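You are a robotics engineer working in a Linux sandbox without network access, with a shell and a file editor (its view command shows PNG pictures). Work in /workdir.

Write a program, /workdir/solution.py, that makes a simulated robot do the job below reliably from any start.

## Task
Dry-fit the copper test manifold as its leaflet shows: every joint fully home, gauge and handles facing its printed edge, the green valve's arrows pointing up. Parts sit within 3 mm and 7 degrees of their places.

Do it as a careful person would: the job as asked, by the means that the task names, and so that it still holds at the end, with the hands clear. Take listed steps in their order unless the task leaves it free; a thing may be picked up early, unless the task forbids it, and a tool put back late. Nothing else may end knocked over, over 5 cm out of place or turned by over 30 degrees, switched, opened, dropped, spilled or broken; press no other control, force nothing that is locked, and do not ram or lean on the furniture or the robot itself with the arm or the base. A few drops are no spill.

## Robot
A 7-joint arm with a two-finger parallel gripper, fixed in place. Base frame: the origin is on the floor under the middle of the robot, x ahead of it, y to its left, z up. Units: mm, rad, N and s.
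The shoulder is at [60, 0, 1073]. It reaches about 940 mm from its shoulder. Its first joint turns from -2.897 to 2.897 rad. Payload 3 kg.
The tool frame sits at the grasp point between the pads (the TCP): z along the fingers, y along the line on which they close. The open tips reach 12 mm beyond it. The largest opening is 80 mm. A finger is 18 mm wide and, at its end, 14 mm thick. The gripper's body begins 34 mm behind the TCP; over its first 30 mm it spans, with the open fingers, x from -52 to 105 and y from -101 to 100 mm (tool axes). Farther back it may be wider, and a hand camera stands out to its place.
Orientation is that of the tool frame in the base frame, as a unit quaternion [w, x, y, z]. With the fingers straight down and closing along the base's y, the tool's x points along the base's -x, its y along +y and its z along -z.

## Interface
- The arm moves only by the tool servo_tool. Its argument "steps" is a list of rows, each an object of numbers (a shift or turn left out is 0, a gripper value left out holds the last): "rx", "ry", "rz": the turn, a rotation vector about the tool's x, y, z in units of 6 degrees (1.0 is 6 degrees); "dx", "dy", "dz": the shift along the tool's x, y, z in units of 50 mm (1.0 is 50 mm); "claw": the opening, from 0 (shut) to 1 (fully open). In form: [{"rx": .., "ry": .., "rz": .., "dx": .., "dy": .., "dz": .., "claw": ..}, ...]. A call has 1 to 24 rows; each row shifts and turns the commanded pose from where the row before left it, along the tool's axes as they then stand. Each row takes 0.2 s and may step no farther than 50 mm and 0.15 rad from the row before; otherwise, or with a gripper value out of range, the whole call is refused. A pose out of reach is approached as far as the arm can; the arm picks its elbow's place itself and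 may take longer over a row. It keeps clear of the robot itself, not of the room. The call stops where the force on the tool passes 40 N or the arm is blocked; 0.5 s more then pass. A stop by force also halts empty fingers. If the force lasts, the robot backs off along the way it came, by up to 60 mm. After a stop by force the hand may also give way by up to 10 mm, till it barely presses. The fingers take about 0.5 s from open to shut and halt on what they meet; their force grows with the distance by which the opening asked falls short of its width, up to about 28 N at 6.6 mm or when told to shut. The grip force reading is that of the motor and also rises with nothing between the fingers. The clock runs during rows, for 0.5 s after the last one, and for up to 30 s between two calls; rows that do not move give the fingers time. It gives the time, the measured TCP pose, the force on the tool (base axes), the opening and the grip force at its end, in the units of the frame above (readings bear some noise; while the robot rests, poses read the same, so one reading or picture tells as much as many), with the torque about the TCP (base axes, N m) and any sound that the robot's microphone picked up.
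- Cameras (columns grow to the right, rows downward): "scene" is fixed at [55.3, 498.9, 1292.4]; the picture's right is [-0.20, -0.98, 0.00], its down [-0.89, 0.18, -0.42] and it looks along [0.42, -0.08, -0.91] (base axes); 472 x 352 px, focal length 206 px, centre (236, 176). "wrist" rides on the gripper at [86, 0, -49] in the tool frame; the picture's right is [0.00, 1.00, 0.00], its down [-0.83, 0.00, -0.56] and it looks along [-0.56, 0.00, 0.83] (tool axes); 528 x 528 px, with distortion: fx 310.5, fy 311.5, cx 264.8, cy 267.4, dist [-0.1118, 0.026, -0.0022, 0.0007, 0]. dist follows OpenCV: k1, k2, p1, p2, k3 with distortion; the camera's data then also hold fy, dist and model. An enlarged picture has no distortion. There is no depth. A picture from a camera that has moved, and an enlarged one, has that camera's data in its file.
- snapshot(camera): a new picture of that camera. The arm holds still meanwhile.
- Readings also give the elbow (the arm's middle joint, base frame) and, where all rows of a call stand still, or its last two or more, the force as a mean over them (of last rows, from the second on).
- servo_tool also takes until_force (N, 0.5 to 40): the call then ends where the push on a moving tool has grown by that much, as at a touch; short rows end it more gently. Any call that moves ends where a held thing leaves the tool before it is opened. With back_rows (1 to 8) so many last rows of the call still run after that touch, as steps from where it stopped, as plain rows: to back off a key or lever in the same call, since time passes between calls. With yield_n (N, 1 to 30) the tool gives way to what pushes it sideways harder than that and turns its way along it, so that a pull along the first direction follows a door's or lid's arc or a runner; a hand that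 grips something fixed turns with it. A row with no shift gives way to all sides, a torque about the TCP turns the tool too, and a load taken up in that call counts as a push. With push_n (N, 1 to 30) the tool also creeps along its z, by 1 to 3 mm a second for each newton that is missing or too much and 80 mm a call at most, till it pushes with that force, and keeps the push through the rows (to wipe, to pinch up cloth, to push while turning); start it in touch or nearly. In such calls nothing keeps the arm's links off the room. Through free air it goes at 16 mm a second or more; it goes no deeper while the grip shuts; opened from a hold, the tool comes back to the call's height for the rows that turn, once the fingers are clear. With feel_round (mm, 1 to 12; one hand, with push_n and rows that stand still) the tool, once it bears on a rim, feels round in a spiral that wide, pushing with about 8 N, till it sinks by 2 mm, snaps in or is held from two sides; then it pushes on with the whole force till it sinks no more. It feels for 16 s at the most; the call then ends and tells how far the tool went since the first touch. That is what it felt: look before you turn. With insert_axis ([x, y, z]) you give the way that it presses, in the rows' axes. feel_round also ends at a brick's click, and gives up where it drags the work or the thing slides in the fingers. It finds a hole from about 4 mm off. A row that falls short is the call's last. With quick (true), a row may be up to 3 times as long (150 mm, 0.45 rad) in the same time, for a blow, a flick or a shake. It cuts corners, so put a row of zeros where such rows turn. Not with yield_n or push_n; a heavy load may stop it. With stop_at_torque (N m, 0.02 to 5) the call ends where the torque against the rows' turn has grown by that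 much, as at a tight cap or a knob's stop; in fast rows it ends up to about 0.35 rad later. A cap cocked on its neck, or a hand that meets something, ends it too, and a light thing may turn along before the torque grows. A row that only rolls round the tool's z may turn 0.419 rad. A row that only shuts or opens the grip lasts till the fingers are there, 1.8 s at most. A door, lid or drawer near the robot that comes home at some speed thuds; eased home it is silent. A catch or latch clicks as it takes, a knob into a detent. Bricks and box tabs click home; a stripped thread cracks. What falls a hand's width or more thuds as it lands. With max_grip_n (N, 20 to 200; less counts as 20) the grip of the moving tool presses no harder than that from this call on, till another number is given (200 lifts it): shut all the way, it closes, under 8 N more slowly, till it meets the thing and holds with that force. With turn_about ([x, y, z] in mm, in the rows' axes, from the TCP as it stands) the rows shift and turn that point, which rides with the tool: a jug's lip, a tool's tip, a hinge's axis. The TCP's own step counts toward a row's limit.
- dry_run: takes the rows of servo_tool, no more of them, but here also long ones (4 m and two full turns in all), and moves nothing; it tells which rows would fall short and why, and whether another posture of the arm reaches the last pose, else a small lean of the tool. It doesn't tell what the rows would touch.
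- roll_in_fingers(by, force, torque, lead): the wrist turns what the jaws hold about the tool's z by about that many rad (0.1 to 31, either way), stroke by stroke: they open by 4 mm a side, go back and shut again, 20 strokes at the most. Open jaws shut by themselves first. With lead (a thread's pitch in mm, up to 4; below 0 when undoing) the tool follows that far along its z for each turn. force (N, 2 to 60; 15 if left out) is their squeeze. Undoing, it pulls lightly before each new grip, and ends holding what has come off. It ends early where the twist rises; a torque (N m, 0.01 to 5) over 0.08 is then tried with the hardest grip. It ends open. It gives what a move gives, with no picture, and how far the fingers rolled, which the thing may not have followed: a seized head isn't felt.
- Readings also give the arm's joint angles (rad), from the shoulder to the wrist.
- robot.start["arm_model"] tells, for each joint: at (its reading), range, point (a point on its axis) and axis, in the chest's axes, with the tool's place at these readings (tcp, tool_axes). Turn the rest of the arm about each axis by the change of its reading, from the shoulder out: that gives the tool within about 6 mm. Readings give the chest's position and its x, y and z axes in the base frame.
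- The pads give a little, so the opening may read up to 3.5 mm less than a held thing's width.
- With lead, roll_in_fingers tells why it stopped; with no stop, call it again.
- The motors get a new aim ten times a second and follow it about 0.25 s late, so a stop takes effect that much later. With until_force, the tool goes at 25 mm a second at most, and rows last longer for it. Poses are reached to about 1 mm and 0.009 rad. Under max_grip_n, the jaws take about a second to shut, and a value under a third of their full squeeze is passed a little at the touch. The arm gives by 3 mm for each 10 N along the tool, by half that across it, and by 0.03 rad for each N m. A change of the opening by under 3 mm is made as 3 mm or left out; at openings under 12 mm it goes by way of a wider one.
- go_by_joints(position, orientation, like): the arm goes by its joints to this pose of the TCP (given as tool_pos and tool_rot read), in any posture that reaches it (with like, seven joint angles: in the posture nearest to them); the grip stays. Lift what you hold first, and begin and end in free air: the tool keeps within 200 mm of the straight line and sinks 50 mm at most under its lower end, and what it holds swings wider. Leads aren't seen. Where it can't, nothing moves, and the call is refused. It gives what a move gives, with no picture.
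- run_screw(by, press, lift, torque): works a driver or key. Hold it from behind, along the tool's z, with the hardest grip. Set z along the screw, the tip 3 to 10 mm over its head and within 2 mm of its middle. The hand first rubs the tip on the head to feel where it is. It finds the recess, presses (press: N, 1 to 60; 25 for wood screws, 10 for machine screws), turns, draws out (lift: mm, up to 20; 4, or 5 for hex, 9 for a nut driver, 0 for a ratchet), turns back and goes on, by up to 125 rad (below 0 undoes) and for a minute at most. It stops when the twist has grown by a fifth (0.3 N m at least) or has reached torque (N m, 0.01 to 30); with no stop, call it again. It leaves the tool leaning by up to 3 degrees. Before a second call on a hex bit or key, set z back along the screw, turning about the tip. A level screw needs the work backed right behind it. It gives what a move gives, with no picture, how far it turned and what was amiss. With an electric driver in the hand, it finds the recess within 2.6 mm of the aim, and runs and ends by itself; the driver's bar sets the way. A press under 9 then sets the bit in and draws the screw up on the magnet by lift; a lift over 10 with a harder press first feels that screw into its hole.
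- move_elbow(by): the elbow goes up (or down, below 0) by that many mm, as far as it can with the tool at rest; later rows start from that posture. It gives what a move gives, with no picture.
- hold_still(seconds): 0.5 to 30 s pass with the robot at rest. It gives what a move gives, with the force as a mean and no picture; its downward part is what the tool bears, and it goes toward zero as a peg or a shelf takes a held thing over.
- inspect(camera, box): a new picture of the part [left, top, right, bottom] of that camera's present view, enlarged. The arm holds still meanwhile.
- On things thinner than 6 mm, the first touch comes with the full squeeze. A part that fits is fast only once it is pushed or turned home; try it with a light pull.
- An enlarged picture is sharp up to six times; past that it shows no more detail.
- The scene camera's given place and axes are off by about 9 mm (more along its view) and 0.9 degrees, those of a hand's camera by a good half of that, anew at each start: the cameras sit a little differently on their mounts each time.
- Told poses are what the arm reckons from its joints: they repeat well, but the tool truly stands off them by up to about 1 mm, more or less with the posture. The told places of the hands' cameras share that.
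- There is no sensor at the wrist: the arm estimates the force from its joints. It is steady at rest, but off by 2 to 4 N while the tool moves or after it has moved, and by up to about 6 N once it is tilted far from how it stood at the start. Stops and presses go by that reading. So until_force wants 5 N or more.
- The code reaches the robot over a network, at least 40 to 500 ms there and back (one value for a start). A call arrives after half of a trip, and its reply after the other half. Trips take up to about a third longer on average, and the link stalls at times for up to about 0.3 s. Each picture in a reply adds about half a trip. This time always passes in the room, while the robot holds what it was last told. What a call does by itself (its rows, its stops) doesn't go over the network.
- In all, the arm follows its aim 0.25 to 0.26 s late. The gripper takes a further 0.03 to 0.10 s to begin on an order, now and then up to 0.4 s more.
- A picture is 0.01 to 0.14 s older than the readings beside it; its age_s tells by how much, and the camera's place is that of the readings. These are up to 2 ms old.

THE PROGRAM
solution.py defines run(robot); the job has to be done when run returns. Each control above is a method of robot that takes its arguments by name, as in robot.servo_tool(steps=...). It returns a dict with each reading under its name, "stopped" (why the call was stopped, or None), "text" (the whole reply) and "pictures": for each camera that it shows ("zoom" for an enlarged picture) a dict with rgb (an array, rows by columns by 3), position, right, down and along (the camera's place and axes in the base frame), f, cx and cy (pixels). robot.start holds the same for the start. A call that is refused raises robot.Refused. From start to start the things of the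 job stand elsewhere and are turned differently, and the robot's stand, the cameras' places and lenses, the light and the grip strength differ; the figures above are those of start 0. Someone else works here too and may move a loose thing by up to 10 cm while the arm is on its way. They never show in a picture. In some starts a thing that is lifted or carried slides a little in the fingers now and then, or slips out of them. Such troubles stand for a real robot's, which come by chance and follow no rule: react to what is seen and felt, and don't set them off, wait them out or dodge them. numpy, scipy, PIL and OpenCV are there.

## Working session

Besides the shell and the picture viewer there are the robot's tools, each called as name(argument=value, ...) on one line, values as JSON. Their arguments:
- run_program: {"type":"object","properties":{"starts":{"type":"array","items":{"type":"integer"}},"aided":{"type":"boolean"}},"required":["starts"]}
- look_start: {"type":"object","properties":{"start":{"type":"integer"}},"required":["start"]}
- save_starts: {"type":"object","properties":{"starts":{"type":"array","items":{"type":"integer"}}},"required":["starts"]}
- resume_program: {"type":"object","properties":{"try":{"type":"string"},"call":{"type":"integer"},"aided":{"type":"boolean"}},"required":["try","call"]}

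Start 0 reads:
t: 0.0
tool_pos: [26.1, 412.9, 1028.8]
tool_rot: [0.0, 0.0, 1.0, 0.0]
force: [0.0, 0.0, 0.0]
wrist_torque: [0.0, 0.0, 0.0]
grip_width: 80.0
grip_force: 0.1
joint angles: [1.028, -0.426, 0.607, 2.552, 0.291, 0.967, 1.424]
elbow: [-16.0, -35.1, 1389.0]
chest position: [-0.0, -0.2, 1073.0]
chest axes: [[1.0, 0.0004, 0.0], [-0.0004, 1.0, 0.0], [0.0, 0.0, 1.0]]
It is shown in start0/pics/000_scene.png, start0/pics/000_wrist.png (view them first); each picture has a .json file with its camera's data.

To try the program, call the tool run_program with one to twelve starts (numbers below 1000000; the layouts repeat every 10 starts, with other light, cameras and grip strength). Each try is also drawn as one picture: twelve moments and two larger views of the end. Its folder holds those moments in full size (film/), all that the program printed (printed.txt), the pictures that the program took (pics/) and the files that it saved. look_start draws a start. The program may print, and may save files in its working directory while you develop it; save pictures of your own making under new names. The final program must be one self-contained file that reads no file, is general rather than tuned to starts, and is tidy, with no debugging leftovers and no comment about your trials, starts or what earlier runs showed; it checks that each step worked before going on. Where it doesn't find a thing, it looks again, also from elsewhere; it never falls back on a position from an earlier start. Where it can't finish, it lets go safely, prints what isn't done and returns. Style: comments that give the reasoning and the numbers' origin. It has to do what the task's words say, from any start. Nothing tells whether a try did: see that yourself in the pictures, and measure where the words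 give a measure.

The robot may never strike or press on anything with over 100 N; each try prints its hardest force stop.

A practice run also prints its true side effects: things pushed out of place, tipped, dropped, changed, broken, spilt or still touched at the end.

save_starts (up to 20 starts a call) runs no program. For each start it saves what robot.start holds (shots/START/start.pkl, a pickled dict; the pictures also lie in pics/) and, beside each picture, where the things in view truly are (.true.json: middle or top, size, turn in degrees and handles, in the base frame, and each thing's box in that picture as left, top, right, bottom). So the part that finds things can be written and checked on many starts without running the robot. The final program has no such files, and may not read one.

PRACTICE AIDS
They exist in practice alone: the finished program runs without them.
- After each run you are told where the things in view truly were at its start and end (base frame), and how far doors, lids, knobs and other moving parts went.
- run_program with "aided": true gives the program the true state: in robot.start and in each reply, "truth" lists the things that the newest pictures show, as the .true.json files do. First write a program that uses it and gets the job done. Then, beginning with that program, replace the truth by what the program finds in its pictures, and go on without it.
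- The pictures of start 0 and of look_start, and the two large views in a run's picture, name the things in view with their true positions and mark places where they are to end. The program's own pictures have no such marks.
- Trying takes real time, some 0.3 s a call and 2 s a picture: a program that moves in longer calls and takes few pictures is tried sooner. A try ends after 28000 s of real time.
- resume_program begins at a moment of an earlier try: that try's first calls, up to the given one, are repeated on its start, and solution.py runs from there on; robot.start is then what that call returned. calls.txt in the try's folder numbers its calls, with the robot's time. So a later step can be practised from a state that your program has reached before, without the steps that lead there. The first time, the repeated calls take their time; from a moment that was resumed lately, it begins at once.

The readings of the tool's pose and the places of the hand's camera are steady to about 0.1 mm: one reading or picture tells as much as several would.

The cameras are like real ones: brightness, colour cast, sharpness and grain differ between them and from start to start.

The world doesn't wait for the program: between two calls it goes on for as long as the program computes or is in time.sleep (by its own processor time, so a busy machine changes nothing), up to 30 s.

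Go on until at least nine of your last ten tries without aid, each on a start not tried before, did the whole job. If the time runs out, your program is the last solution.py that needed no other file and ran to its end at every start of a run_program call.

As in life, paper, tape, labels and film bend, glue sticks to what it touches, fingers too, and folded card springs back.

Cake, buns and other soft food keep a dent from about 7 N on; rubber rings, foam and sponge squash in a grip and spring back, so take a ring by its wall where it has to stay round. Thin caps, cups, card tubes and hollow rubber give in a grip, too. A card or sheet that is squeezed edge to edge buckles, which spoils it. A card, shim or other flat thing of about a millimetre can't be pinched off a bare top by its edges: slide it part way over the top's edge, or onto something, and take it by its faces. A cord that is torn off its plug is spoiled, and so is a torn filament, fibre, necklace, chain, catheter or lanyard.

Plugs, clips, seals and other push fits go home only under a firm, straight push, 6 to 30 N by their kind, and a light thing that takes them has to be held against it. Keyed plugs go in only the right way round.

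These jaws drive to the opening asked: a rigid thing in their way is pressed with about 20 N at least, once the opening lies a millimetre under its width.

```bash
cd /workdir; ls -laR . | head -50; cat start0/pics/*.json; nproc; free -g; python3 -c "import cv2, numpy, scipy; print(cv2.__version__, numpy.__version__, scipy.__version__)"
```

```text
.:
total 16
drwxr-xr-x  4 agent agent 4096 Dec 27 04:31 .
drwxr-xr-x 22 root  root  4096 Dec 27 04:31 ..
drwxr-xr-x  2 agent agent 4096 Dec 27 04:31 pics
drwxr-xr-x  3 agent agent 4096 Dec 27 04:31 start0

./pics:
total 8
drwxr-xr-x 2 agent agent 4096 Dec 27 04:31 .
drwxr-xr-x 4 agent agent 4096 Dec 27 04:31 ..

./start0:
total 12
drwxr-xr-x 3 agent agent 4096 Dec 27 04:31 .
drwxr-xr-x 4 agent agent 4096 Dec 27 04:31 ..
drwxr-xr-x 2 agent agent 4096 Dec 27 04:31 pics

./start0/pics:
total 648
drwxr-xr-x 2 agent agent   4096 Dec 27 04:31 .
drwxr-xr-x 3 agent agent   4096 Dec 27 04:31 ..
-rw-r--r-- 1 agent agent    194 Jan  1  1970 000_scene.json
-rw-r--r-- 1 agent agent 283179 Jan  1  1970 000_scene.png
-rw-r--r-- 1 agent agent    272 Jan  1  1970 000_wrist.json
-rw-r--r-- 1 agent agent 357233 Jan  1  1970 000_wrist.png
{"position": [55.3, 498.9, 1292.4], "right": [-0.1992, -0.98, 0.0], "down": [-0.8876, 0.1804, -0.4238], "along": [0.4153, -0.0844, -0.9057], "f": 205.5, "cx": 236.0, "cy": 176.0, "age_s": 0.109}{"position": [-59.8, 412.5, 1077.0], "right": [0.0007, 1.0, -0.0021], "down": [0.8266, 0.0005, 0.5627], "along": [0.5627, -0.0021, -0.8266], "f": 310.5, "cx": 264.8, "cy": 267.4, "fy": 311.5, "dist": [-0.1118, 0.026, -0.0022, 0.0007, 0], "model": "radial", "age_s": 0.038}2
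               total        used        free      shared  buff/cache   available
Mem:               3           0           3           0           0           3
Swap:              0           0           0
4.12.0 2.3.5 1.16.1
```

View /workdir/start0/pics/000_scene.png

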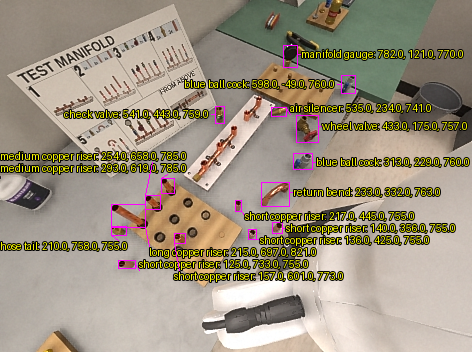

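View /workdir/start0/pics/000_wrist.png

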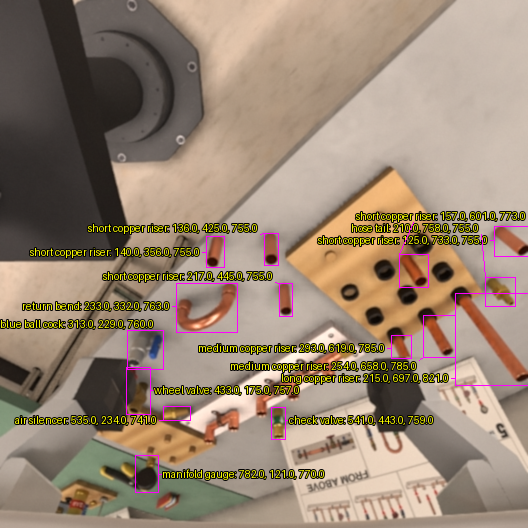

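save_starts(starts=[0,1,2,3,4,5,6,7,8,9,10,11,12,13,14,15,16,17,18,19])

```text
shots/0: start.pkl, pics/000_scene.true.json, pics/000_wrist.true.json
shots/1: start.pkl, pics/000_scene.true.json, pics/000_wrist.true.json
shots/2: start.pkl, pics/000_scene.true.json, pics/000_wrist.true.json
shots/3: start.pkl, pics/000_scene.true.json, pics/000_wrist.true.json
shots/4: start.pkl, pics/000_scene.true.json, pics/000_wrist.true.json
shots/5: start.pkl, pics/000_scene.true.json, pics/000_wrist.true.json
shots/6: start.pkl, pics/000_scene.true.json, pics/000_wrist.true.json
shots/7: start.pkl, pics/000_scene.true.json, pics/000_wrist.true.json
shots/8: start.pkl, pics/000_scene.true.json, pics/000_wrist.true.json
shots/9: start.pkl, pics/000_scene.true.json, pics/000_wrist.true.json
shots/10: start.pkl, pics/000_scene.true.json, pics/000_wrist.true.json
shots/11: start.pkl, pics/000_scene.true.json, pics/000_wrist.true.json
shots/12: start.pkl, pics/000_scene.true.json, pics/000_wrist.true.json
shots/13: start.pkl, pics/000_scene.true.json, pics/000_wrist.true.json
shots/14: start.pkl, pics/000_scene.true.json, pics/000_wrist.true.json
shots/15: start.pkl, pics/000_scene.true.json, pics/000_wrist.true.json
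shots/16: start.pkl, pics/000_scene.true.json, pics/000_wrist.true.json
shots/17: start.pkl, pics/000_scene.true.json, pics/000_wrist.true.json
shots/18: start.pkl, pics/000_scene.true.json, pics/000_wrist.true.json
shots/19: start.pkl, pics/000_scene.true.json, pics/000_wrist.true.json
```

look_start(start=1)

```text
t: 0.0
tool_pos: [387.0, 136.7, 1096.6]
tool_rot: [0.0, 0.0, 1.0, 0.0]
force: [0.0, 0.0, 0.0]
wrist_torque: [0.0, 0.0, 0.0]
grip_width: 80.1
grip_force: 0.0
joint angles: [0.4, -0.63, -0.002, 2.601, -0.002, 1.171, 0.398]
elbow: [-50.0, -46.9, 1376.9]
chest position: [-0.2, -0.0, 1073.1]
chest axes: [[1.0, 0.0, 0.0], [0.0, 1.0, 0.0], [0.0, 0.0, 1.0]]
pictures: runs/002_start1/pics/000_scene.png, runs/002_start1/pics/000_wrist.png
```

```bash
cd /workdir; ls -R shots/0 runs; cat shots/0/pics/000_scene.true.json; echo; cat shots/0/pics/000_wrist.true.json; python3 -c "
import pickle
d=pickle.load(open('shots/0/start.pkl','rb'))
for k,v in d.items():
    if k=='pictures':
        for c,p in v.items(): print(c,{a:(b if a!='rgb' else b.shape) for a,b in p.items()})
    else: print(k,':',v)
"
```

```text
runs:
002_start1

runs/002_start1:
pics

runs/002_start1/pics:
000_scene.json
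000_scene.png
000_wrist.json
000_wrist.png

shots/0:
pics
start.pkl

shots/0/pics:
000_scene.json
000_scene.png
000_scene.true.json
000_wrist.json
000_wrist.png
000_wrist.true.json
{"time_s": 0.0, "things": [{"name": "short copper riser", "centre": [125.0, 733.0, 755.0], "size": [16.0, 16.0, 50.0], "yaw": -75.0, "tilt": 0, "foot_top_z": [730.0, 780.0], "box": [118, 260, 135, 268]}, {"name": "blue ball cock", "centre": [598.0, -49.0, 760.0], "size": [28.0, 46.0, 60.0], "yaw": -141.0, "tilt": 0, "foot_top_z": [730.0, 790.0], "box": [341, 75, 355, 93]}, {"name": "short copper riser", "centre": [140.0, 356.0, 755.0], "size": [16.0, 16.0, 50.0], "yaw": 77.0, "tilt": 0, "foot_top_z": [730.0, 780.0], "box": [272, 222, 282, 233]}, {"name": "manifold gauge", "centre": [782.0, 121.0, 770.0], "size": [50.0, 22.0, 80.0], "yaw": 87.0, "tilt": 0, "foot_top_z": [730.0, 810.0], "box": [283, 45, 297, 67]}, {"name": "medium copper riser", "centre": [293.0, 619.0, 785.0], "size": [16.0, 16.0, 75.0], "yaw": -45.0, "tilt": 0, "foot_top_z": [748.0, 823.0], "box": [161, 178, 174, 193]}, {"name": "wheel valve", "centre": [433.0, 175.0, 757.0], "size": [51.0, 73.0, 56.0], "yaw": -76.0, "tilt": 3, "foot_top_z": [727.0, 787.0], "box": [296, 115, 318, 142]}, {"name": "hose tail", "centre": [210.0, 758.0, 755.0], "size": [23.0, 20.0, 50.0], "yaw": -104.0, "tilt": 0, "foot_top_z": [730.0, 780.0], "box": [111, 226, 126, 235]}, {"name": "medium copper riser", "centre": [254.0, 658.0, 785.0], "size": [16.0, 16.0, 75.0], "yaw": -45.0, "tilt": 0, "foot_top_z": [748.0, 823.0], "box": [145, 195, 160, 209]}, {"name": "check valve", "centre": [541.0, 443.0, 759.0], "size": [26.0, 26.0, 58.0], "yaw": -122.0, "tilt": 0, "foot_top_z": [730.0, 788.0], "box": [215, 106, 224, 123]}, {"name": "short copper riser", "centre":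 [217.0, 445.0, 755.0], "size": [16.0, 16.0, 50.0], "yaw": -137.0, "tilt": 0, "foot_top_z": [730.0, 780.0], "box": [235, 200, 241, 211]}, {"name": "return bend", "centre": [233.0, 332.0, 763.0], "size": [95.0, 20.0, 66.0], "yaw": 113.0, "tilt": 0, "foot_top_z": [730.0, 796.0], "box": [261, 182, 289, 206]}, {"name": "long copper riser", "centre": [215.0, 697.0, 821.0], "size": [16.0, 16.0, 147.0], "yaw": -45.0, "tilt": 0, "foot_top_z": [748.0, 895.0], "box": [111, 204, 145, 227]}, {"name": "short copper riser", "centre": [136.0, 425.0, 755.0], "size": [16.0, 16.0, 50.0], "yaw": -162.0, "tilt": 0, "foot_top_z": [730.0, 780.0], "box": [248, 229, 256, 239]}, {"name": "blue ball cock", "centre": [313.0, 229.0, 760.0], "size": [28.0, 46.0, 60.0], "yaw": -171.0, "tilt": 0, "foot_top_z": [730.0, 790.0], "box": [293, 153, 312, 169]}, {"name": "short copper riser", "centre": [157.0, 601.0, 773.0], "size": [16.0, 16.0, 50.0], "yaw": 0.0, "tilt": 0, "foot_top_z": [748.0, 798.0], "box": [174, 233, 185, 243]}, {"name": "air silencer", "centre": [535.0, 234.0, 741.0], "size": [25.0, 22.0, 51.0], "yaw": 6.0, "tilt": 99, "foot_top_z": [726.0, 755.0], "box": [271, 107, 286, 116]}]}
{"time_s": 0.0, "things": [{"name": "short copper riser", "centre": [125.0, 733.0, 755.0], "size": [16.0, 16.0, 50.0], "yaw": -75.0, "tilt": 0, "foot_top_z": [730.0, 780.0], "box": [494, 226, 530, 256]}, {"name": "blue ball cock", "centre": [598.0, -49.0, 760.0], "size": [28.0, 46.0, 60.0], "yaw": -141.0, "tilt": 0, "foot_top_z": [730.0, 790.0]}, {"name": "short copper riser", "centre": [140.0, 356.0, 755.0], "size": [16.0, 16.0, 50.0], "yaw": 77.0, "tilt": 0, "foot_top_z": [730.0, 780.0], "box": [206, 236, 224, 267]}, {"name": "manifold gauge", "centre": [782.0, 121.0, 770.0], "size": [50.0, 22.0, 80.0], "yaw":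 87.0, "tilt": 0, "foot_top_z": [730.0, 810.0], "box": [135, 455, 158, 492]}, {"name": "medium copper riser", "centre": [293.0, 619.0, 785.0], "size": [16.0, 16.0, 75.0], "yaw": -45.0, "tilt": 0, "foot_top_z": [748.0, 823.0], "box": [391, 335, 411, 358]}, {"name": "wheel valve", "centre": [433.0, 175.0, 757.0], "size": [51.0, 73.0, 56.0], "yaw": -76.0, "tilt": 3, "foot_top_z": [727.0, 787.0], "box": [126, 367, 150, 414]}, {"name": "hose tail", "centre": [210.0, 758.0, 755.0], "size": [23.0, 20.0, 50.0], "yaw": -104.0, "tilt": 0, "foot_top_z": [730.0, 780.0], "box": [485, 277, 515, 306]}, {"name": "medium copper riser", "centre": [254.0, 658.0, 785.0], "size": [16.0, 16.0, 75.0], "yaw": -45.0, "tilt": 0, "foot_top_z": [748.0, 823.0], "box": [423, 315, 455, 357]}, {"name": "check valve", "centre": [541.0, 443.0, 759.0], "size": [26.0, 26.0, 58.0], "yaw": -122.0, "tilt": 0, "foot_top_z": [730.0, 788.0], "box": [271, 407, 285, 439]}, {"name": "short copper riser", "centre": [217.0, 445.0, 755.0], "size": [16.0, 16.0, 50.0], "yaw": -137.0, "tilt": 0, "foot_top_z": [730.0, 780.0], "box": [279, 283, 292, 316]}, {"name": "return bend", "centre": [233.0, 332.0, 763.0], "size": [95.0, 20.0, 66.0], "yaw": 113.0, "tilt": 0, "foot_top_z": [730.0, 796.0], "box": [176, 283, 237, 332]}, {"name": "long copper riser", "centre": [215.0, 697.0, 821.0], "size": [16.0, 16.0, 147.0], "yaw": -45.0, "tilt": 0, "foot_top_z": [748.0, 895.0], "box": [455, 293, 533, 385]}, {"name": "short copper riser", "centre": [136.0, 425.0, 755.0], "size": [16.0, 16.0, 50.0], "yaw": -162.0, "tilt": 0, "foot_top_z": [730.0, 780.0], "box": [264, 233, 278, 265]}, {"name": "blue ball cock", "centre": [313.0, 229.0, 760.0], "size": [28.0, 46.0, 60.0], "yaw": -171.0, "tilt": 0, "foot_top_z": [730.0, 790.0], "box": [127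, 330, 163, 369]}, {"name": "short copper riser", "centre": [157.0, 601.0, 773.0], "size": [16.0, 16.0, 50.0], "yaw": 0.0, "tilt": 0, "foot_top_z": [748.0, 798.0], "box": [399, 254, 428, 287]}, {"name": "air silencer", "centre": [535.0, 234.0, 741.0], "size": [25.0, 22.0, 51.0], "yaw": 6.0, "tilt": 99, "foot_top_z": [726.0, 755.0], "box": [163, 406, 190, 420]}]}stopped : None
text : t: 0.0
tool_pos: [26.1, 412.9, 1028.8]
tool_rot: [0.0, 0.0, 1.0, 0.0]
force: [0.0, 0.0, 0.0]
wrist_torque: [0.0, 0.0, 0.0]
grip_width: 80.0
grip_force: 0.1
joint angles: [1.028, -0.426, 0.607, 2.552, 0.291, 0.967, 1.424]
elbow: [-16.0, -35.1, 1389.0]
chest position: [-0.0, -0.2, 1073.0]
chest axes: [[1.0, 0.0004, 0.0], [-0.0004, 1.0, 0.0], [0.0, 0.0, 1.0]]
t : 0.0
tool_pos : [26.1, 412.9, 1028.8]
tool_rot : [0.0, 0.0, 1.0, 0.0]
force : [0.0, 0.0, 0.0]
wrist_torque : [0.0, 0.0, 0.0]
grip_width : 80.0
grip_force : 0.1
joint angles : [1.028, -0.426, 0.607, 2.552, 0.291, 0.967, 1.424]
elbow : [-16.0, -35.1, 1389.0]
chest position : [-0.0, -0.2, 1073.0]
chest axes : [[1.0, 0.0004, 0.0], [-0.0004, 1.0, 0.0], [0.0, 0.0, 1.0]]
scene {'position': array([  55.3,  498.9, 1292.4]), 'right': array([-0.1992, -0.98  ,  0.    ]), 'down': array([-0.8876,  0.1804, -0.4238]), 'along': array([ 0.4153, -0.0844, -0.9057]), 'f': 205.5, 'cx': 236.0, 'cy': 176.0, 'age_s': 0.109, 'rgb': (352, 472, 3)}
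wrist {'position': array([ -59.8,  412.5, 1077. ]), 'right': array([ 7.0e-04,  1.0e+00, -2.1e-03]), 'down': array([8.266e-01, 5.000e-04, 5.627e-01]), 'along': array([ 0.5627, -0.0021, -0.8266]), 'f': 310.5, 'cx': 264.8, 'cy': 267.4, 'fy': 311.5, 'dist': array([-0.1118,  0.026 , -0.0022,  0.0007,  0.    ]), 'model': 'radial', 'age_s': 0.038, 'rgb': (528, 528, 3)}
arm_model : {'at': [1.0287, -0.42603, 0.60685, 2.55202, 0.29147, 0.96621, 1.42419], 'range': [[-2.86234, 2.86234], [-1.72788, 1.72788], [-2.86234, 2.86234], [0.10472, 3.03687], [-2.86234, 2.86234], [-0.57596, 3.12414], [-3.64774, 2.07694]], 'point': [[60.0, 0.0, 0.0], [60.0, 0.0, 0.0], [-7.4, -111.9, 287.7], [-15.9, -34.7, 315.8], [13.5, 325.8, 162.7], [13.5, 325.8, 162.7], [26.3, 412.9, 55.7]], 'axis': [[0.0, 0.0, 1.0], [-0.8566, 0.516, 0.0], [-0.2133, -0.3541, 0.9106], [-0.9716, -0.021, -0.2357], [0.1202, 0.8141, -0.5681], [-0.9892, 0.1466, 0.0008], [-0.0007, 0.0004, -1.0]], 'slides': [False, False, False, False, False, False, False], 'tcp': [26.2, 412.9, -44.3], 'tool_axes': [[-1.0, 0.0005, 0.0007], [0.0005, 1.0, 0.0004], [-0.0007, 0.0004, -1.0]]}
```

View /workdir/runs/002_start1/pics/000_scene.png

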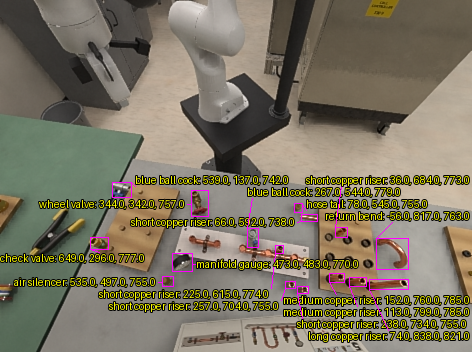

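View /workdir/runs/002_start1/pics/000_wrist.png

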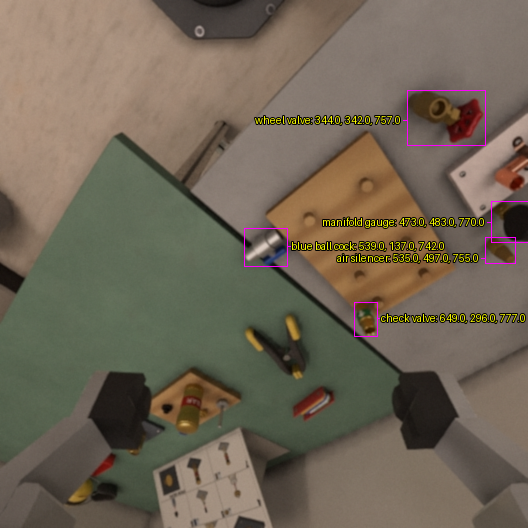

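```bash
cd /workdir; mkdir -p dev view; cat > dev/ls_truth.py <<'E'
import json,pickle,sys,numpy as np
for s in map(int,sys.argv[1:]):
    d=pickle.load(open(f'shots/{s}/start.pkl','rb'))
    sc=d['pictures']['scene']
    print('START',s,d['tool_pos'],d['tool_rot'],'scene',sc['position'],sc['along'],sc['f'],sc['rgb'].shape, sc.get('dist'))
    th={}
    for c in ('scene','wrist'):
        for t in json.load(open(f'shots/{s}/pics/000_{c}.true.json'))['things']:
            th[(t['name'],tuple(t['centre']))]=t
    for k in sorted(th):
        t=th[k]; print('   ',t['name'].ljust(22),t['centre'],t['size'],t['yaw'],t['tilt'],t['foot_top_z'],{a:b for a,b in t.items() if a not in('name','centre','size','yaw','tilt','foot_top_z','box')})
E
python3 dev/ls_truth.py 0 1 2 3 4 5 6 7 8 9 10 11
```

```text
START 0 [26.1, 412.9, 1028.8] [0.0, 0.0, 1.0, 0.0] scene [  55.3  498.9 1292.4] [ 0.4153 -0.0844 -0.9057] 205.5 (352, 472, 3) None
    air silencer           [535.0, 234.0, 741.0] [25.0, 22.0, 51.0] 6.0 99 [726.0, 755.0] {}
    blue ball cock         [313.0, 229.0, 760.0] [28.0, 46.0, 60.0] -171.0 0 [730.0, 790.0] {}
    blue ball cock         [598.0, -49.0, 760.0] [28.0, 46.0, 60.0] -141.0 0 [730.0, 790.0] {}
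    check valve            [541.0, 443.0, 759.0] [26.0, 26.0, 58.0] -122.0 0 [730.0, 788.0] {}
    hose tail              [210.0, 758.0, 755.0] [23.0, 20.0, 50.0] -104.0 0 [730.0, 780.0] {}
    long copper riser      [215.0, 697.0, 821.0] [16.0, 16.0, 147.0] -45.0 0 [748.0, 895.0] {}
    manifold gauge         [782.0, 121.0, 770.0] [50.0, 22.0, 80.0] 87.0 0 [730.0, 810.0] {}
    medium copper riser    [254.0, 658.0, 785.0] [16.0, 16.0, 75.0] -45.0 0 [748.0, 823.0] {}
    medium copper riser    [293.0, 619.0, 785.0] [16.0, 16.0, 75.0] -45.0 0 [748.0, 823.0] {}
    return bend            [233.0, 332.0, 763.0] [95.0, 20.0, 66.0] 113.0 0 [730.0, 796.0] {}
    short copper riser     [125.0, 733.0, 755.0] [16.0, 16.0, 50.0] -75.0 0 [730.0, 780.0] {}
    short copper riser     [136.0, 425.0, 755.0] [16.0, 16.0, 50.0] -162.0 0 [730.0, 780.0] {}
    short copper riser     [140.0, 356.0, 755.0] [16.0, 16.0, 50.0] 77.0 0 [730.0, 780.0] {}
    short copper riser     [157.0, 601.0, 773.0] [16.0, 16.0, 50.0] 0.0 0 [748.0, 798.0] {}
    short copper riser     [217.0, 445.0, 755.0] [16.0, 16.0, 50.0] -137.0 0 [730.0, 780.0] {}
    wheel valve            [433.0, 175.0, 757.0] [51.0, 73.0, 56.0] -76.0 3 [727.0, 787.0] {}
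START 1 [387.0, 136.7, 1096.6] [0.0, 0.0, 1.0, 0.0] scene [ 396.5  644.9 1452.8] [-0.2739 -0.3971 -0.876 ] 220.9 (352, 472, 3) None
    air silencer           [535.0, 497.0, 755.0] [25.0, 22.0, 51.0] 31.0 0 [730.0, 781.0] {}
    blue ball cock         [267.0, 544.0, 779.0] [28.0, 46.0, 60.0] 162.0 0 [749.0, 809.0] {}
    blue ball cock         [539.0, 137.0, 742.0] [28.0, 46.0, 60.0] 39.0 90 [723.0, 761.0] {}
    check valve            [649.0, 296.0, 777.0] [26.0, 26.0, 58.0] 132.0 0 [748.0, 806.0] {}
    hose tail              [78.0, 545.0, 755.0] [23.0, 20.0, 50.0] -53.0 0 [730.0, 780.0] {}
    long copper riser      [74.0, 838.0, 821.0] [16.0, 16.0, 147.0] -45.0 0 [748.0, 895.0] {}
    manifold gauge         [473.0, 483.0, 770.0] [50.0, 22.0, 80.0] 178.0 0 [730.0, 810.0] {}
    medium copper riser    [113.0, 799.0, 785.0] [16.0, 16.0, 75.0] -45.0 0 [748.0, 823.0] {}
    medium copper riser    [152.0, 760.0, 785.0] [16.0, 16.0, 75.0] -45.0 0 [748.0, 823.0] {}
    return bend            [-56.0, 817.0, 763.0] [95.0, 20.0, 66.0] 81.0 0 [730.0, 796.0] {}
    short copper riser     [36.0, 684.0, 773.0] [16.0, 16.0, 50.0] 4.0 0 [748.0, 798.0] {}
    short copper riser     [66.0, 592.0, 738.0] [16.0, 16.0, 50.0] -135.0 90 [727.0, 749.0] {}
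    short copper riser     [225.0, 615.0, 774.0] [16.0, 16.0, 50.0] -116.0 0 [749.0, 799.0] {}
    short copper riser     [238.0, 734.0, 755.0] [16.0, 16.0, 50.0] 47.0 0 [730.0, 780.0] {}
    short copper riser     [257.0, 704.0, 755.0] [16.0, 16.0, 50.0] 28.0 0 [730.0, 780.0] {}
    wheel valve            [344.0, 342.0, 757.0] [51.0, 73.0, 56.0] 163.0 3 [727.0, 787.0] {}
START 2 [436.6, 281.4, 1098.8] [0.0, 0.0, 1.0, 0.0] scene [  56.8  494.4 1454.8] [ 0.5378 -0.4428 -0.7174] 193.2 (352, 472, 3) None
    air silencer           [539.0, -257.0, 773.0] [25.0, 22.0, 51.0] 93.0 0 [748.0, 799.0] {}
    blue ball cock         [632.0, -172.0, 760.0] [28.0, 46.0, 60.0] 94.0 0 [730.0, 790.0] {}
    blue ball cock         [692.0, -332.0, 760.0] [28.0, 46.0, 60.0] 57.0 0 [730.0, 790.0] {}
    check valve            [381.0, -203.0, 759.0] [26.0, 26.0, 58.0] -118.0 0 [730.0, 788.0] {}
    hose tail              [588.0, 20.0, 774.0] [23.0, 20.0, 50.0] -98.0 0 [749.0, 799.0] {}
    long copper riser      [607.0, 435.0, 821.0] [16.0, 16.0, 147.0] -90.0 0 [748.0, 895.0] {}
    manifold gauge         [420.0, -317.0, 788.0] [50.0, 22.0, 80.0] -22.0 0 [748.0, 828.0] {}
    medium copper riser    [606.0, 325.0, 785.0] [16.0, 16.0, 75.0] -90.0 0 [748.0, 823.0] {}
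    medium copper riser    [606.0, 380.0, 785.0] [16.0, 16.0, 75.0] -90.0 0 [748.0, 823.0] {}
    return bend            [455.0, 132.0, 763.0] [95.0, 20.0, 66.0] -106.0 0 [730.0, 796.0] {}
    short copper riser     [392.0, 9.0, 755.0] [16.0, 16.0, 50.0] -14.0 0 [730.0, 780.0] {}
    short copper riser     [520.0, 403.0, 773.0] [16.0, 16.0, 50.0] 77.0 0 [748.0, 798.0] {}
    short copper riser     [573.0, 473.0, 755.0] [16.0, 16.0, 50.0] -72.0 0 [730.0, 780.0] {}
    short copper riser     [640.0, 263.0, 755.0] [16.0, 16.0, 50.0] -31.0 0 [730.0, 780.0] {}
    short copper riser     [686.0, 300.0, 755.0] [16.0, 16.0, 50.0] -128.0 0 [730.0, 780.0] {}
    wheel valve            [383.0, -408.0, 757.0] [51.0, 73.0, 56.0] -88.0 3 [727.0, 787.0] {}
START 3 [461.8, 148.3, 1028.9] [0.0, 0.0, 1.0, 0.0] scene [  58.1 -494.2 1296. ] [ 0.6308  0.4538 -0.6294] 190.0 (352, 472, 3) None
    air silencer           [650.0, 116.0, 774.0] [25.0, 22.0, 51.0] 85.0 0 [749.0, 800.0] {}
    blue ball cock         [464.0, 105.0, 760.0] [28.0, 46.0, 60.0] 128.0 0 [730.0, 790.0] {}
    blue ball cock         [732.0, -247.0, 760.0] [28.0, 46.0, 60.0] 17.0 0 [730.0, 790.0] {}
    check valve            [608.0, -256.0, 759.0] [26.0, 26.0, 58.0] -3.0 0 [730.0, 788.0] {}
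    fittings board         [509.0, -138.0, 747.0] [170.0, 270.0, 34.0] -87.0 0 [730.0, 764.0] {}
    long copper riser      [626.0, 530.0, 821.0] [16.0, 16.0, 147.0] -79.0 0 [748.0, 895.0] {}
    manifold gauge         [677.0, -32.0, 770.0] [50.0, 22.0, 80.0] 105.0 0 [730.0, 810.0] {}
    manifold leaflet       [822.0, 166.0, 863.0] [420.0, 193.0, 265.0] -87.0 0 [730.0, 995.0] {}
    medium copper riser    [636.0, 476.0, 785.0] [16.0, 16.0, 75.0] -79.0 0 [748.0, 823.0] {}
    medium copper riser    [646.0, 422.0, 785.0] [16.0, 16.0, 75.0] -79.0 0 [748.0, 823.0] {}
    return bend            [559.0, 139.0, 774.0] [95.0, 20.0, 66.0] 70.0 15 [730.0, 818.0] {}
    short copper riser     [381.0, 298.0, 755.0] [16.0, 16.0, 50.0] 74.0 0 [730.0, 780.0] {}
    short copper riser     [667.0, 527.0, 755.0] [16.0, 16.0, 50.0] 35.0 0 [730.0, 780.0] {}
    short copper riser     [680.0, 284.0, 755.0] [16.0, 16.0, 50.0] -157.0 0 [730.0, 780.0] {}
    short copper riser     [680.0, 582.0, 755.0] [16.0, 16.0, 50.0] -34.0 0 [730.0, 780.0] {}
    wheel valve            [637.0, -114.0, 765.0] [51.0, 73.0, 56.0] -62.0 20 [724.0, 807.0] {}
START 4 [3.2, 407.2, 1052.0] [0.0, 0.0, 1.0, 0.0] scene [ 396.9  645.4 1292.5] [-0.2402 -0.3621 -0.9007] 158.2 (352, 472, 3) None
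    air silencer           [583.0, 456.0, 755.0] [25.0, 22.0, 51.0] 118.0 0 [730.0, 781.0] {}
    blue ball cock         [391.0, 189.0, 760.0] [28.0, 46.0, 60.0] 37.0 0 [730.0, 790.0] {}
    blue ball cock         [558.0, 29.0, 760.0] [28.0, 46.0, 60.0] -57.0 0 [730.0, 790.0] {}
    check valve            [339.0, 335.0, 759.0] [26.0, 26.0, 58.0] 99.0 0 [730.0, 788.0] {}
    hose tail              [279.0, 698.0, 755.0] [23.0, 20.0, 50.0] 115.0 0 [730.0, 780.0] {}
    long copper riser      [157.0, 785.0, 821.0] [16.0, 16.0, 147.0] -38.0 0 [748.0, 895.0] {}
    manifold gauge         [509.0, 100.0, 788.0] [50.0, 22.0, 80.0] 86.0 0 [748.0, 828.0] {}
    medium copper riser    [201.0, 752.0, 785.0] [16.0, 16.0, 75.0] -38.0 0 [748.0, 823.0] {}
    medium copper riser    [244.0, 718.0, 785.0] [16.0, 16.0, 75.0] -38.0 0 [748.0, 823.0] {}
    return bend            [194.0, 494.0, 763.0] [95.0, 20.0, 66.0] 107.0 0 [730.0, 796.0] {}
    short copper riser     [-35.0, 595.0, 755.0] [16.0, 16.0, 50.0] -100.0 0 [730.0, 780.0] {}
    short copper riser     [-8.0, 518.0, 755.0] [16.0, 16.0, 50.0] -148.0 0 [730.0, 780.0] {}
    short copper riser     [1.0, 724.0, 755.0] [16.0, 16.0, 50.0] -132.0 0 [730.0, 780.0] {}
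    short copper riser     [288.0, 547.0, 774.0] [16.0, 16.0, 50.0] 147.0 0 [749.0, 799.0] {}
    short copper riser     [302.0, 476.0, 755.0] [16.0, 16.0, 50.0] -6.0 0 [730.0, 780.0] {}
    wheel valve            [670.0, 144.0, 748.0] [51.0, 73.0, 56.0] -107.0 90 [715.0, 782.0] {}
START 5 [83.0, 431.7, 1048.1] [0.0, 0.0, 1.0, 0.0] scene [ 397.3  495.9 1452.2] [-0.2091 -0.3224 -0.9232] 185.7 (352, 472, 3) None
    air silencer           [550.0, 314.0, 774.0] [25.0, 22.0, 51.0] -137.0 0 [749.0, 800.0] {}
    blue ball cock         [296.0, 261.0, 760.0] [28.0, 46.0, 60.0] 27.0 0 [730.0, 790.0] {}
    blue ball cock         [602.0, 275.0, 778.0] [28.0, 46.0, 60.0] -134.0 0 [748.0, 808.0] {}
    check valve            [484.0, 262.0, 759.0] [26.0, 26.0, 58.0] 81.0 0 [730.0, 788.0] {}
    hose tail              [243.0, 795.0, 755.0] [23.0, 20.0, 50.0] 21.0 0 [730.0, 780.0] {}
    long copper riser      [188.0, 716.0, 821.0] [16.0, 16.0, 147.0] -38.0 0 [748.0, 895.0] {}
    manifold gauge         [720.0, 318.0, 770.0] [50.0, 22.0, 80.0] 11.0 0 [730.0, 810.0] {}
    medium copper riser    [231.0, 682.0, 785.0] [16.0, 16.0, 75.0] -38.0 0 [748.0, 823.0] {}
    medium copper riser    [274.0, 648.0, 785.0] [16.0, 16.0, 75.0] -38.0 0 [748.0, 823.0] {}
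    return bend            [355.0, 472.0, 782.0] [95.0, 20.0, 66.0] -55.0 0 [749.0, 815.0] {}
    short copper riser     [105.0, 702.0, 738.0] [16.0, 16.0, 50.0] -129.0 90 [727.0, 749.0] {}
    short copper riser     [115.0, 431.0, 755.0] [16.0, 16.0, 50.0] 151.0 0 [730.0, 780.0] {}
    short copper riser     [257.0, 334.0, 755.0] [16.0, 16.0, 50.0] 136.0 0 [730.0, 780.0] {}
    short copper riser     [298.0, 394.0, 755.0] [16.0, 16.0, 50.0] -158.0 0 [730.0, 780.0] {}
    short copper riser     [388.0, 598.0, 755.0] [16.0, 16.0, 50.0] 110.0 0 [730.0, 780.0] {}
    wheel valve            [395.0, 295.0, 757.0] [51.0, 73.0, 56.0] 106.0 3 [727.0, 787.0] {}
START 6 [163.9, 471.8, 1057.0] [0.0, 0.0, 1.0, 0.0] scene [ 218.8  648.2 1291.4] [-0.0972 -0.1395 -0.9854] 158.2 (352, 472, 3) None
    air silencer           [320.0, 345.0, 755.0] [25.0, 22.0, 51.0] -72.0 0 [730.0, 781.0] {}
    blue ball cock         [199.0, 365.0, 760.0] [28.0, 46.0, 60.0] -72.0 0 [730.0, 790.0] {}
    blue ball cock         [408.0, 284.0, 760.0] [28.0, 46.0, 60.0] -23.0 0 [730.0, 790.0] {}
    check valve            [269.0, 273.0, 759.0] [26.0, 26.0, 58.0] -120.0 0 [730.0, 788.0] {}
    hose tail              [-12.0, 797.0, 755.0] [23.0, 20.0, 50.0] -52.0 0 [730.0, 780.0] {}
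    long copper riser      [162.0, 835.0, 821.0] [16.0, 16.0, 147.0] -51.0 0 [748.0, 895.0] {}
    manifold gauge         [604.0, 222.0, 788.0] [50.0, 22.0, 80.0] 69.0 0 [748.0, 828.0] {}
    medium copper riser    [196.0, 792.0, 785.0] [16.0, 16.0, 75.0] -51.0 0 [748.0, 823.0] {}
    medium copper riser    [231.0, 749.0, 785.0] [16.0, 16.0, 75.0] -51.0 0 [748.0, 823.0] {}
    return bend            [45.0, 568.0, 763.0] [95.0, 20.0, 66.0] -163.0 0 [730.0, 796.0] {}
    short copper riser     [45.0, 468.0, 755.0] [16.0, 16.0, 50.0] -4.0 0 [730.0, 780.0] {}
    short copper riser     [93.0, 511.0, 755.0] [16.0, 16.0, 50.0] -60.0 0 [730.0, 780.0] {}
    short copper riser     [93.0, 665.0, 773.0] [16.0, 16.0, 50.0] -176.0 0 [748.0, 798.0] {}
    short copper riser     [114.0, 829.0, 773.0] [16.0, 16.0, 50.0] 0.0 0 [748.0, 798.0] {}
    short copper riser     [280.0, 383.0, 755.0] [16.0, 16.0, 50.0] 26.0 0 [730.0, 780.0] {}
    wheel valve            [538.0, 59.0, 757.0] [51.0, 73.0, 56.0] -14.0 4 [726.0, 788.0] {}
START 7 [428.3, -126.6, 990.4] [-0.001, -0.001, 1.0, -0.001] scene [ 397.6  643.8 1453.1] [-0.1872 -0.4849 -0.8543] 196.1 (352, 472, 3) None
    air silencer           [513.0, -152.0, 773.0] [25.0, 22.0, 51.0] 112.0 0 [748.0, 799.0] {}
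    blue ball cock         [428.0, 144.0, 760.0] [28.0, 46.0, 60.0] 72.0 0 [730.0, 790.0] {}
    blue ball cock         [567.0, 28.0, 760.0] [28.0, 46.0, 60.0] 8.0 0 [730.0, 790.0] {}
    check valve            [721.0, 154.0, 759.0] [26.0, 26.0, 58.0] -31.0 0 [730.0, 788.0] {}
    fittings board         [624.0, -107.0, 747.0] [170.0, 270.0, 34.0] -86.0 0 [730.0, 764.0] {}
    hose tail              [545.0, 426.0, 755.0] [23.0, 20.0, 50.0] 143.0 0 [730.0, 780.0] {}
    long copper riser      [695.0, 590.0, 821.0] [16.0, 16.0, 147.0] -90.0 0 [748.0, 895.0] {}
    manifold gauge         [506.0, -65.0, 788.0] [50.0, 22.0, 80.0] 91.0 0 [748.0, 828.0] {}
    medium copper riser    [695.0, 480.0, 785.0] [16.0, 16.0, 75.0] -90.0 0 [748.0, 823.0] {}
    medium copper riser    [695.0, 535.0, 785.0] [16.0, 16.0, 75.0] -90.0 0 [748.0, 823.0] {}
    return bend            [447.0, 308.0, 763.0] [95.0, 20.0, 66.0] 167.0 0 [730.0, 796.0] {}
    short copper riser     [536.0, 628.0, 755.0] [16.0, 16.0, 50.0] -76.0 0 [730.0, 780.0] {}
    short copper riser     [628.0, 314.0, 774.0] [16.0, 16.0, 50.0] 178.0 0 [749.0, 799.0] {}
    short copper riser     [676.0, 324.0, 774.0] [16.0, 16.0, 50.0] 38.0 0 [749.0, 799.0] {}
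    short copper riser     [749.0, 547.0, 755.0] [16.0, 16.0, 50.0] 165.0 0 [730.0, 780.0] {}
    wheel valve            [745.0, 55.0, 757.0] [51.0, 73.0, 56.0] 13.0 3 [727.0, 787.0] {}
START 8 [427.4, 217.4, 1075.7] [0.0, 0.0, 1.0, 0.0] scene [  58.8 -643.9 1457. ] [ 0.6885  0.4788 -0.5447] 210.5 (352, 472, 3) None
    air silencer           [435.0, -332.0, 755.0] [25.0, 22.0, 51.0] 4.0 0 [730.0, 781.0] {}
    blue ball cock         [364.0, -154.0, 760.0] [28.0, 46.0, 60.0] 48.0 0 [730.0, 790.0] {}
    blue ball cock         [538.0, -258.0, 778.0] [28.0, 46.0, 60.0] 99.0 0 [748.0, 808.0] {}
    check valve            [631.0, -320.0, 743.0] [26.0, 26.0, 58.0] -152.0 90 [728.0, 759.0] {}
    hose tail              [410.0, 201.0, 755.0] [23.0, 20.0, 50.0] -166.0 0 [730.0, 780.0] {}
    long copper riser      [645.0, 490.0, 821.0] [16.0, 16.0, 147.0] -90.0 0 [748.0, 895.0] {}
    manifold gauge         [499.0, -32.0, 770.0] [50.0, 22.0, 80.0] -155.0 0 [730.0, 810.0] {}
    medium copper riser    [645.0, 380.0, 785.0] [16.0, 16.0, 75.0] -90.0 0 [748.0, 823.0] {}
    medium copper riser    [645.0, 435.0, 785.0] [16.0, 16.0, 75.0] -90.0 0 [748.0, 823.0] {}
    return bend            [456.0, 272.0, 763.0] [95.0, 20.0, 66.0] -137.0 0 [730.0, 796.0] {}
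    short copper riser     [375.0, 286.0, 755.0] [16.0, 16.0, 50.0] 49.0 0 [730.0, 780.0] {}
    short copper riser     [485.0, 534.0, 755.0] [16.0, 16.0, 50.0] -52.0 0 [730.0, 780.0] {}
    short copper riser     [528.0, 549.0, 738.0] [16.0, 16.0, 50.0] 0.0 90 [728.0, 748.0] {}
    short copper riser     [704.0, 348.0, 755.0] [16.0, 16.0, 50.0] -133.0 0 [730.0, 780.0] {}
    short copper riser     [742.0, 381.0, 755.0] [16.0, 16.0, 50.0] -142.0 0 [730.0, 780.0] {}
    wheel valve            [697.0, -159.0, 775.0] [51.0, 73.0, 56.0] -83.0 3 [745.0, 805.0] {}
START 9 [461.7, 306.4, 1015.4] [0.0, 0.002, 1.0, 0.001] scene [  55.3  494.1 1294. ] [ 0.4185 -0.4595 -0.7834] 179.1 (352, 472, 3) None
    air silencer           [685.0, 73.0, 755.0] [25.0, 22.0, 51.0] -89.0 0 [730.0, 781.0] {}
    blue ball cock         [390.0, 45.0, 760.0] [28.0, 46.0, 60.0] -158.0 0 [730.0, 790.0] {}
    blue ball cock         [478.0, -330.0, 760.0] [28.0, 46.0, 60.0] 95.0 0 [730.0, 790.0] {}
    check valve            [469.0, -26.0, 759.0] [26.0, 26.0, 58.0] -2.0 0 [730.0, 788.0] {}
    hose tail              [341.0, 358.0, 755.0] [23.0, 20.0, 50.0] 13.0 0 [730.0, 780.0] {}
    long copper riser      [561.0, 469.0, 821.0] [16.0, 16.0, 147.0] -82.0 0 [748.0, 895.0] {}
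    manifold gauge         [602.0, -24.0, 789.0] [50.0, 22.0, 80.0] 124.0 0 [749.0, 829.0] {}
    medium copper riser    [569.0, 414.0, 785.0] [16.0, 16.0, 75.0] -82.0 0 [748.0, 823.0] {}
    medium copper riser    [577.0, 360.0, 785.0] [16.0, 16.0, 75.0] -82.0 0 [748.0, 823.0] {}
    return bend            [471.0, 587.0, 763.0] [95.0, 20.0, 66.0] 149.0 0 [730.0, 796.0] {}
    short copper riser     [313.0, 401.0, 755.0] [16.0, 16.0, 50.0] -2.0 0 [730.0, 780.0] {}
    short copper riser     [403.0, 177.0, 755.0] [16.0, 16.0, 50.0] -33.0 0 [730.0, 780.0] {}
    short copper riser     [527.0, 32.0, 774.0] [16.0, 16.0, 50.0] 89.0 0 [749.0, 799.0] {}
    short copper riser     [534.0, 316.0, 774.0] [16.0, 16.0, 50.0] 162.0 0 [749.0, 799.0] {}
    short copper riser     [591.0, 551.0, 755.0] [16.0, 16.0, 50.0] -118.0 0 [730.0, 780.0] {}
    wheel valve            [319.0, -121.0, 757.0] [51.0, 73.0, 56.0] 157.0 3 [727.0, 787.0] {}
START 10 [446.6, 190.2, 1025.7] [0.0, 0.0, 1.0, 0.0] scene [  58.5  650.4 1294.5] [ 0.668   0.0294 -0.7436] 169.3 (352, 472, 3) None
    air silencer           [535.0, 234.0, 741.0] [25.0, 22.0, 51.0] 6.0 99 [726.0, 755.0] {}
    blue ball cock         [313.0, 229.0, 760.0] [28.0, 46.0, 60.0] -171.0 0 [730.0, 790.0] {}
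    blue ball cock         [598.0, -49.0, 760.0] [28.0, 46.0, 60.0] -141.0 0 [730.0, 790.0] {}
    check valve            [541.0, 443.0, 759.0] [26.0, 26.0, 58.0] -122.0 0 [730.0, 788.0] {}
    hose tail              [210.0, 758.0, 755.0] [23.0, 20.0, 50.0] -104.0 0 [730.0, 780.0] {}
    long copper riser      [215.0, 697.0, 821.0] [16.0, 16.0, 147.0] -45.0 0 [748.0, 895.0] {}
    manifold gauge         [782.0, 121.0, 770.0] [50.0, 22.0, 80.0] 87.0 0 [730.0, 810.0] {}
    medium copper riser    [254.0, 658.0, 785.0] [16.0, 16.0, 75.0] -45.0 0 [748.0, 823.0] {}
    medium copper riser    [293.0, 619.0, 785.0] [16.0, 16.0, 75.0] -45.0 0 [748.0, 823.0] {}
    return bend            [233.0, 332.0, 763.0] [95.0, 20.0, 66.0] 113.0 0 [730.0, 796.0] {}
    short copper riser     [125.0, 733.0, 755.0] [16.0, 16.0, 50.0] -75.0 0 [730.0, 780.0] {}
    short copper riser     [136.0, 425.0, 755.0] [16.0, 16.0, 50.0] -162.0 0 [730.0, 780.0] {}
    short copper riser     [140.0, 356.0, 755.0] [16.0, 16.0, 50.0] 77.0 0 [730.0, 780.0] {}
    short copper riser     [157.0, 601.0, 773.0] [16.0, 16.0, 50.0] 0.0 0 [748.0, 798.0] {}
    short copper riser     [217.0, 445.0, 755.0] [16.0, 16.0, 50.0] -137.0 0 [730.0, 780.0] {}
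    wheel valve            [433.0, 175.0, 757.0] [51.0, 73.0, 56.0] -76.0 3 [727.0, 787.0] {}
START 11 [-65.3, 405.6, 1035.9] [0.0, 0.0, 1.0, 0.0] scene [ 396.6  644.5 1453. ] [-0.2649 -0.4274 -0.8644] 200.5 (352, 472, 3) None
    air silencer           [535.0, 497.0, 755.0] [25.0, 22.0, 51.0] 31.0 0 [730.0, 781.0] {}
    blue ball cock         [267.0, 544.0, 779.0] [28.0, 46.0, 60.0] 162.0 0 [749.0, 809.0] {}
    blue ball cock         [539.0, 137.0, 742.0] [28.0, 46.0, 60.0] 39.0 90 [723.0, 761.0] {}
    check valve            [649.0, 296.0, 777.0] [26.0, 26.0, 58.0] 132.0 0 [748.0, 806.0] {}
    hose tail              [78.0, 545.0, 755.0] [23.0, 20.0, 50.0] -53.0 0 [730.0, 780.0] {}
    long copper riser      [74.0, 838.0, 821.0] [16.0, 16.0, 147.0] -45.0 0 [748.0, 895.0] {}
    manifold gauge         [473.0, 483.0, 770.0] [50.0, 22.0, 80.0] 178.0 0 [730.0, 810.0] {}
    medium copper riser    [113.0, 799.0, 785.0] [16.0, 16.0, 75.0] -45.0 0 [748.0, 823.0] {}
    medium copper riser    [152.0, 760.0, 785.0] [16.0, 16.0, 75.0] -45.0 0 [748.0, 823.0] {}
    return bend            [-56.0, 817.0, 763.0] [95.0, 20.0, 66.0] 81.0 0 [730.0, 796.0] {}
    short copper riser     [36.0, 684.0, 773.0] [16.0, 16.0, 50.0] 4.0 0 [748.0, 798.0] {}
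    short copper riser     [66.0, 592.0, 738.0] [16.0, 16.0, 50.0] -135.0 90 [727.0, 749.0] {}
    short copper riser     [225.0, 615.0, 774.0] [16.0, 16.0, 50.0] -116.0 0 [749.0, 799.0] {}
    short copper riser     [238.0, 734.0, 755.0] [16.0, 16.0, 50.0] 47.0 0 [730.0, 780.0] {}
    short copper riser     [257.0, 704.0, 755.0] [16.0, 16.0, 50.0] 28.0 0 [730.0, 780.0] {}
    wheel valve            [344.0, 342.0, 757.0] [51.0, 73.0, 56.0] 163.0 3 [727.0, 787.0] {}
```

```bash
cd /workdir; python3 -c "
import pickle,cv2,numpy as np
ims=[]
for s in range(10):
    d=pickle.load(open(f'shots/{s}/start.pkl','rb'))
    im=d['pictures']['scene']['rgb'][:,:,::-1].copy()
    im=cv2.resize(im,(944,704),interpolation=cv2.INTER_CUBIC)
    cv2.putText(im,str(s),(10,40),0,1.3,(0,0,255),2)
    ims.append(im)
ims+= [ims[0]*0]*2
for k in range(3):
    a=ims[4*k:4*k+4]
    cv2.imwrite(f'view/scenes{k}.png',np.vstack([np.hstack(a[:2]),np.hstack(a[2:])]))
"
```

```text
(no output)
```

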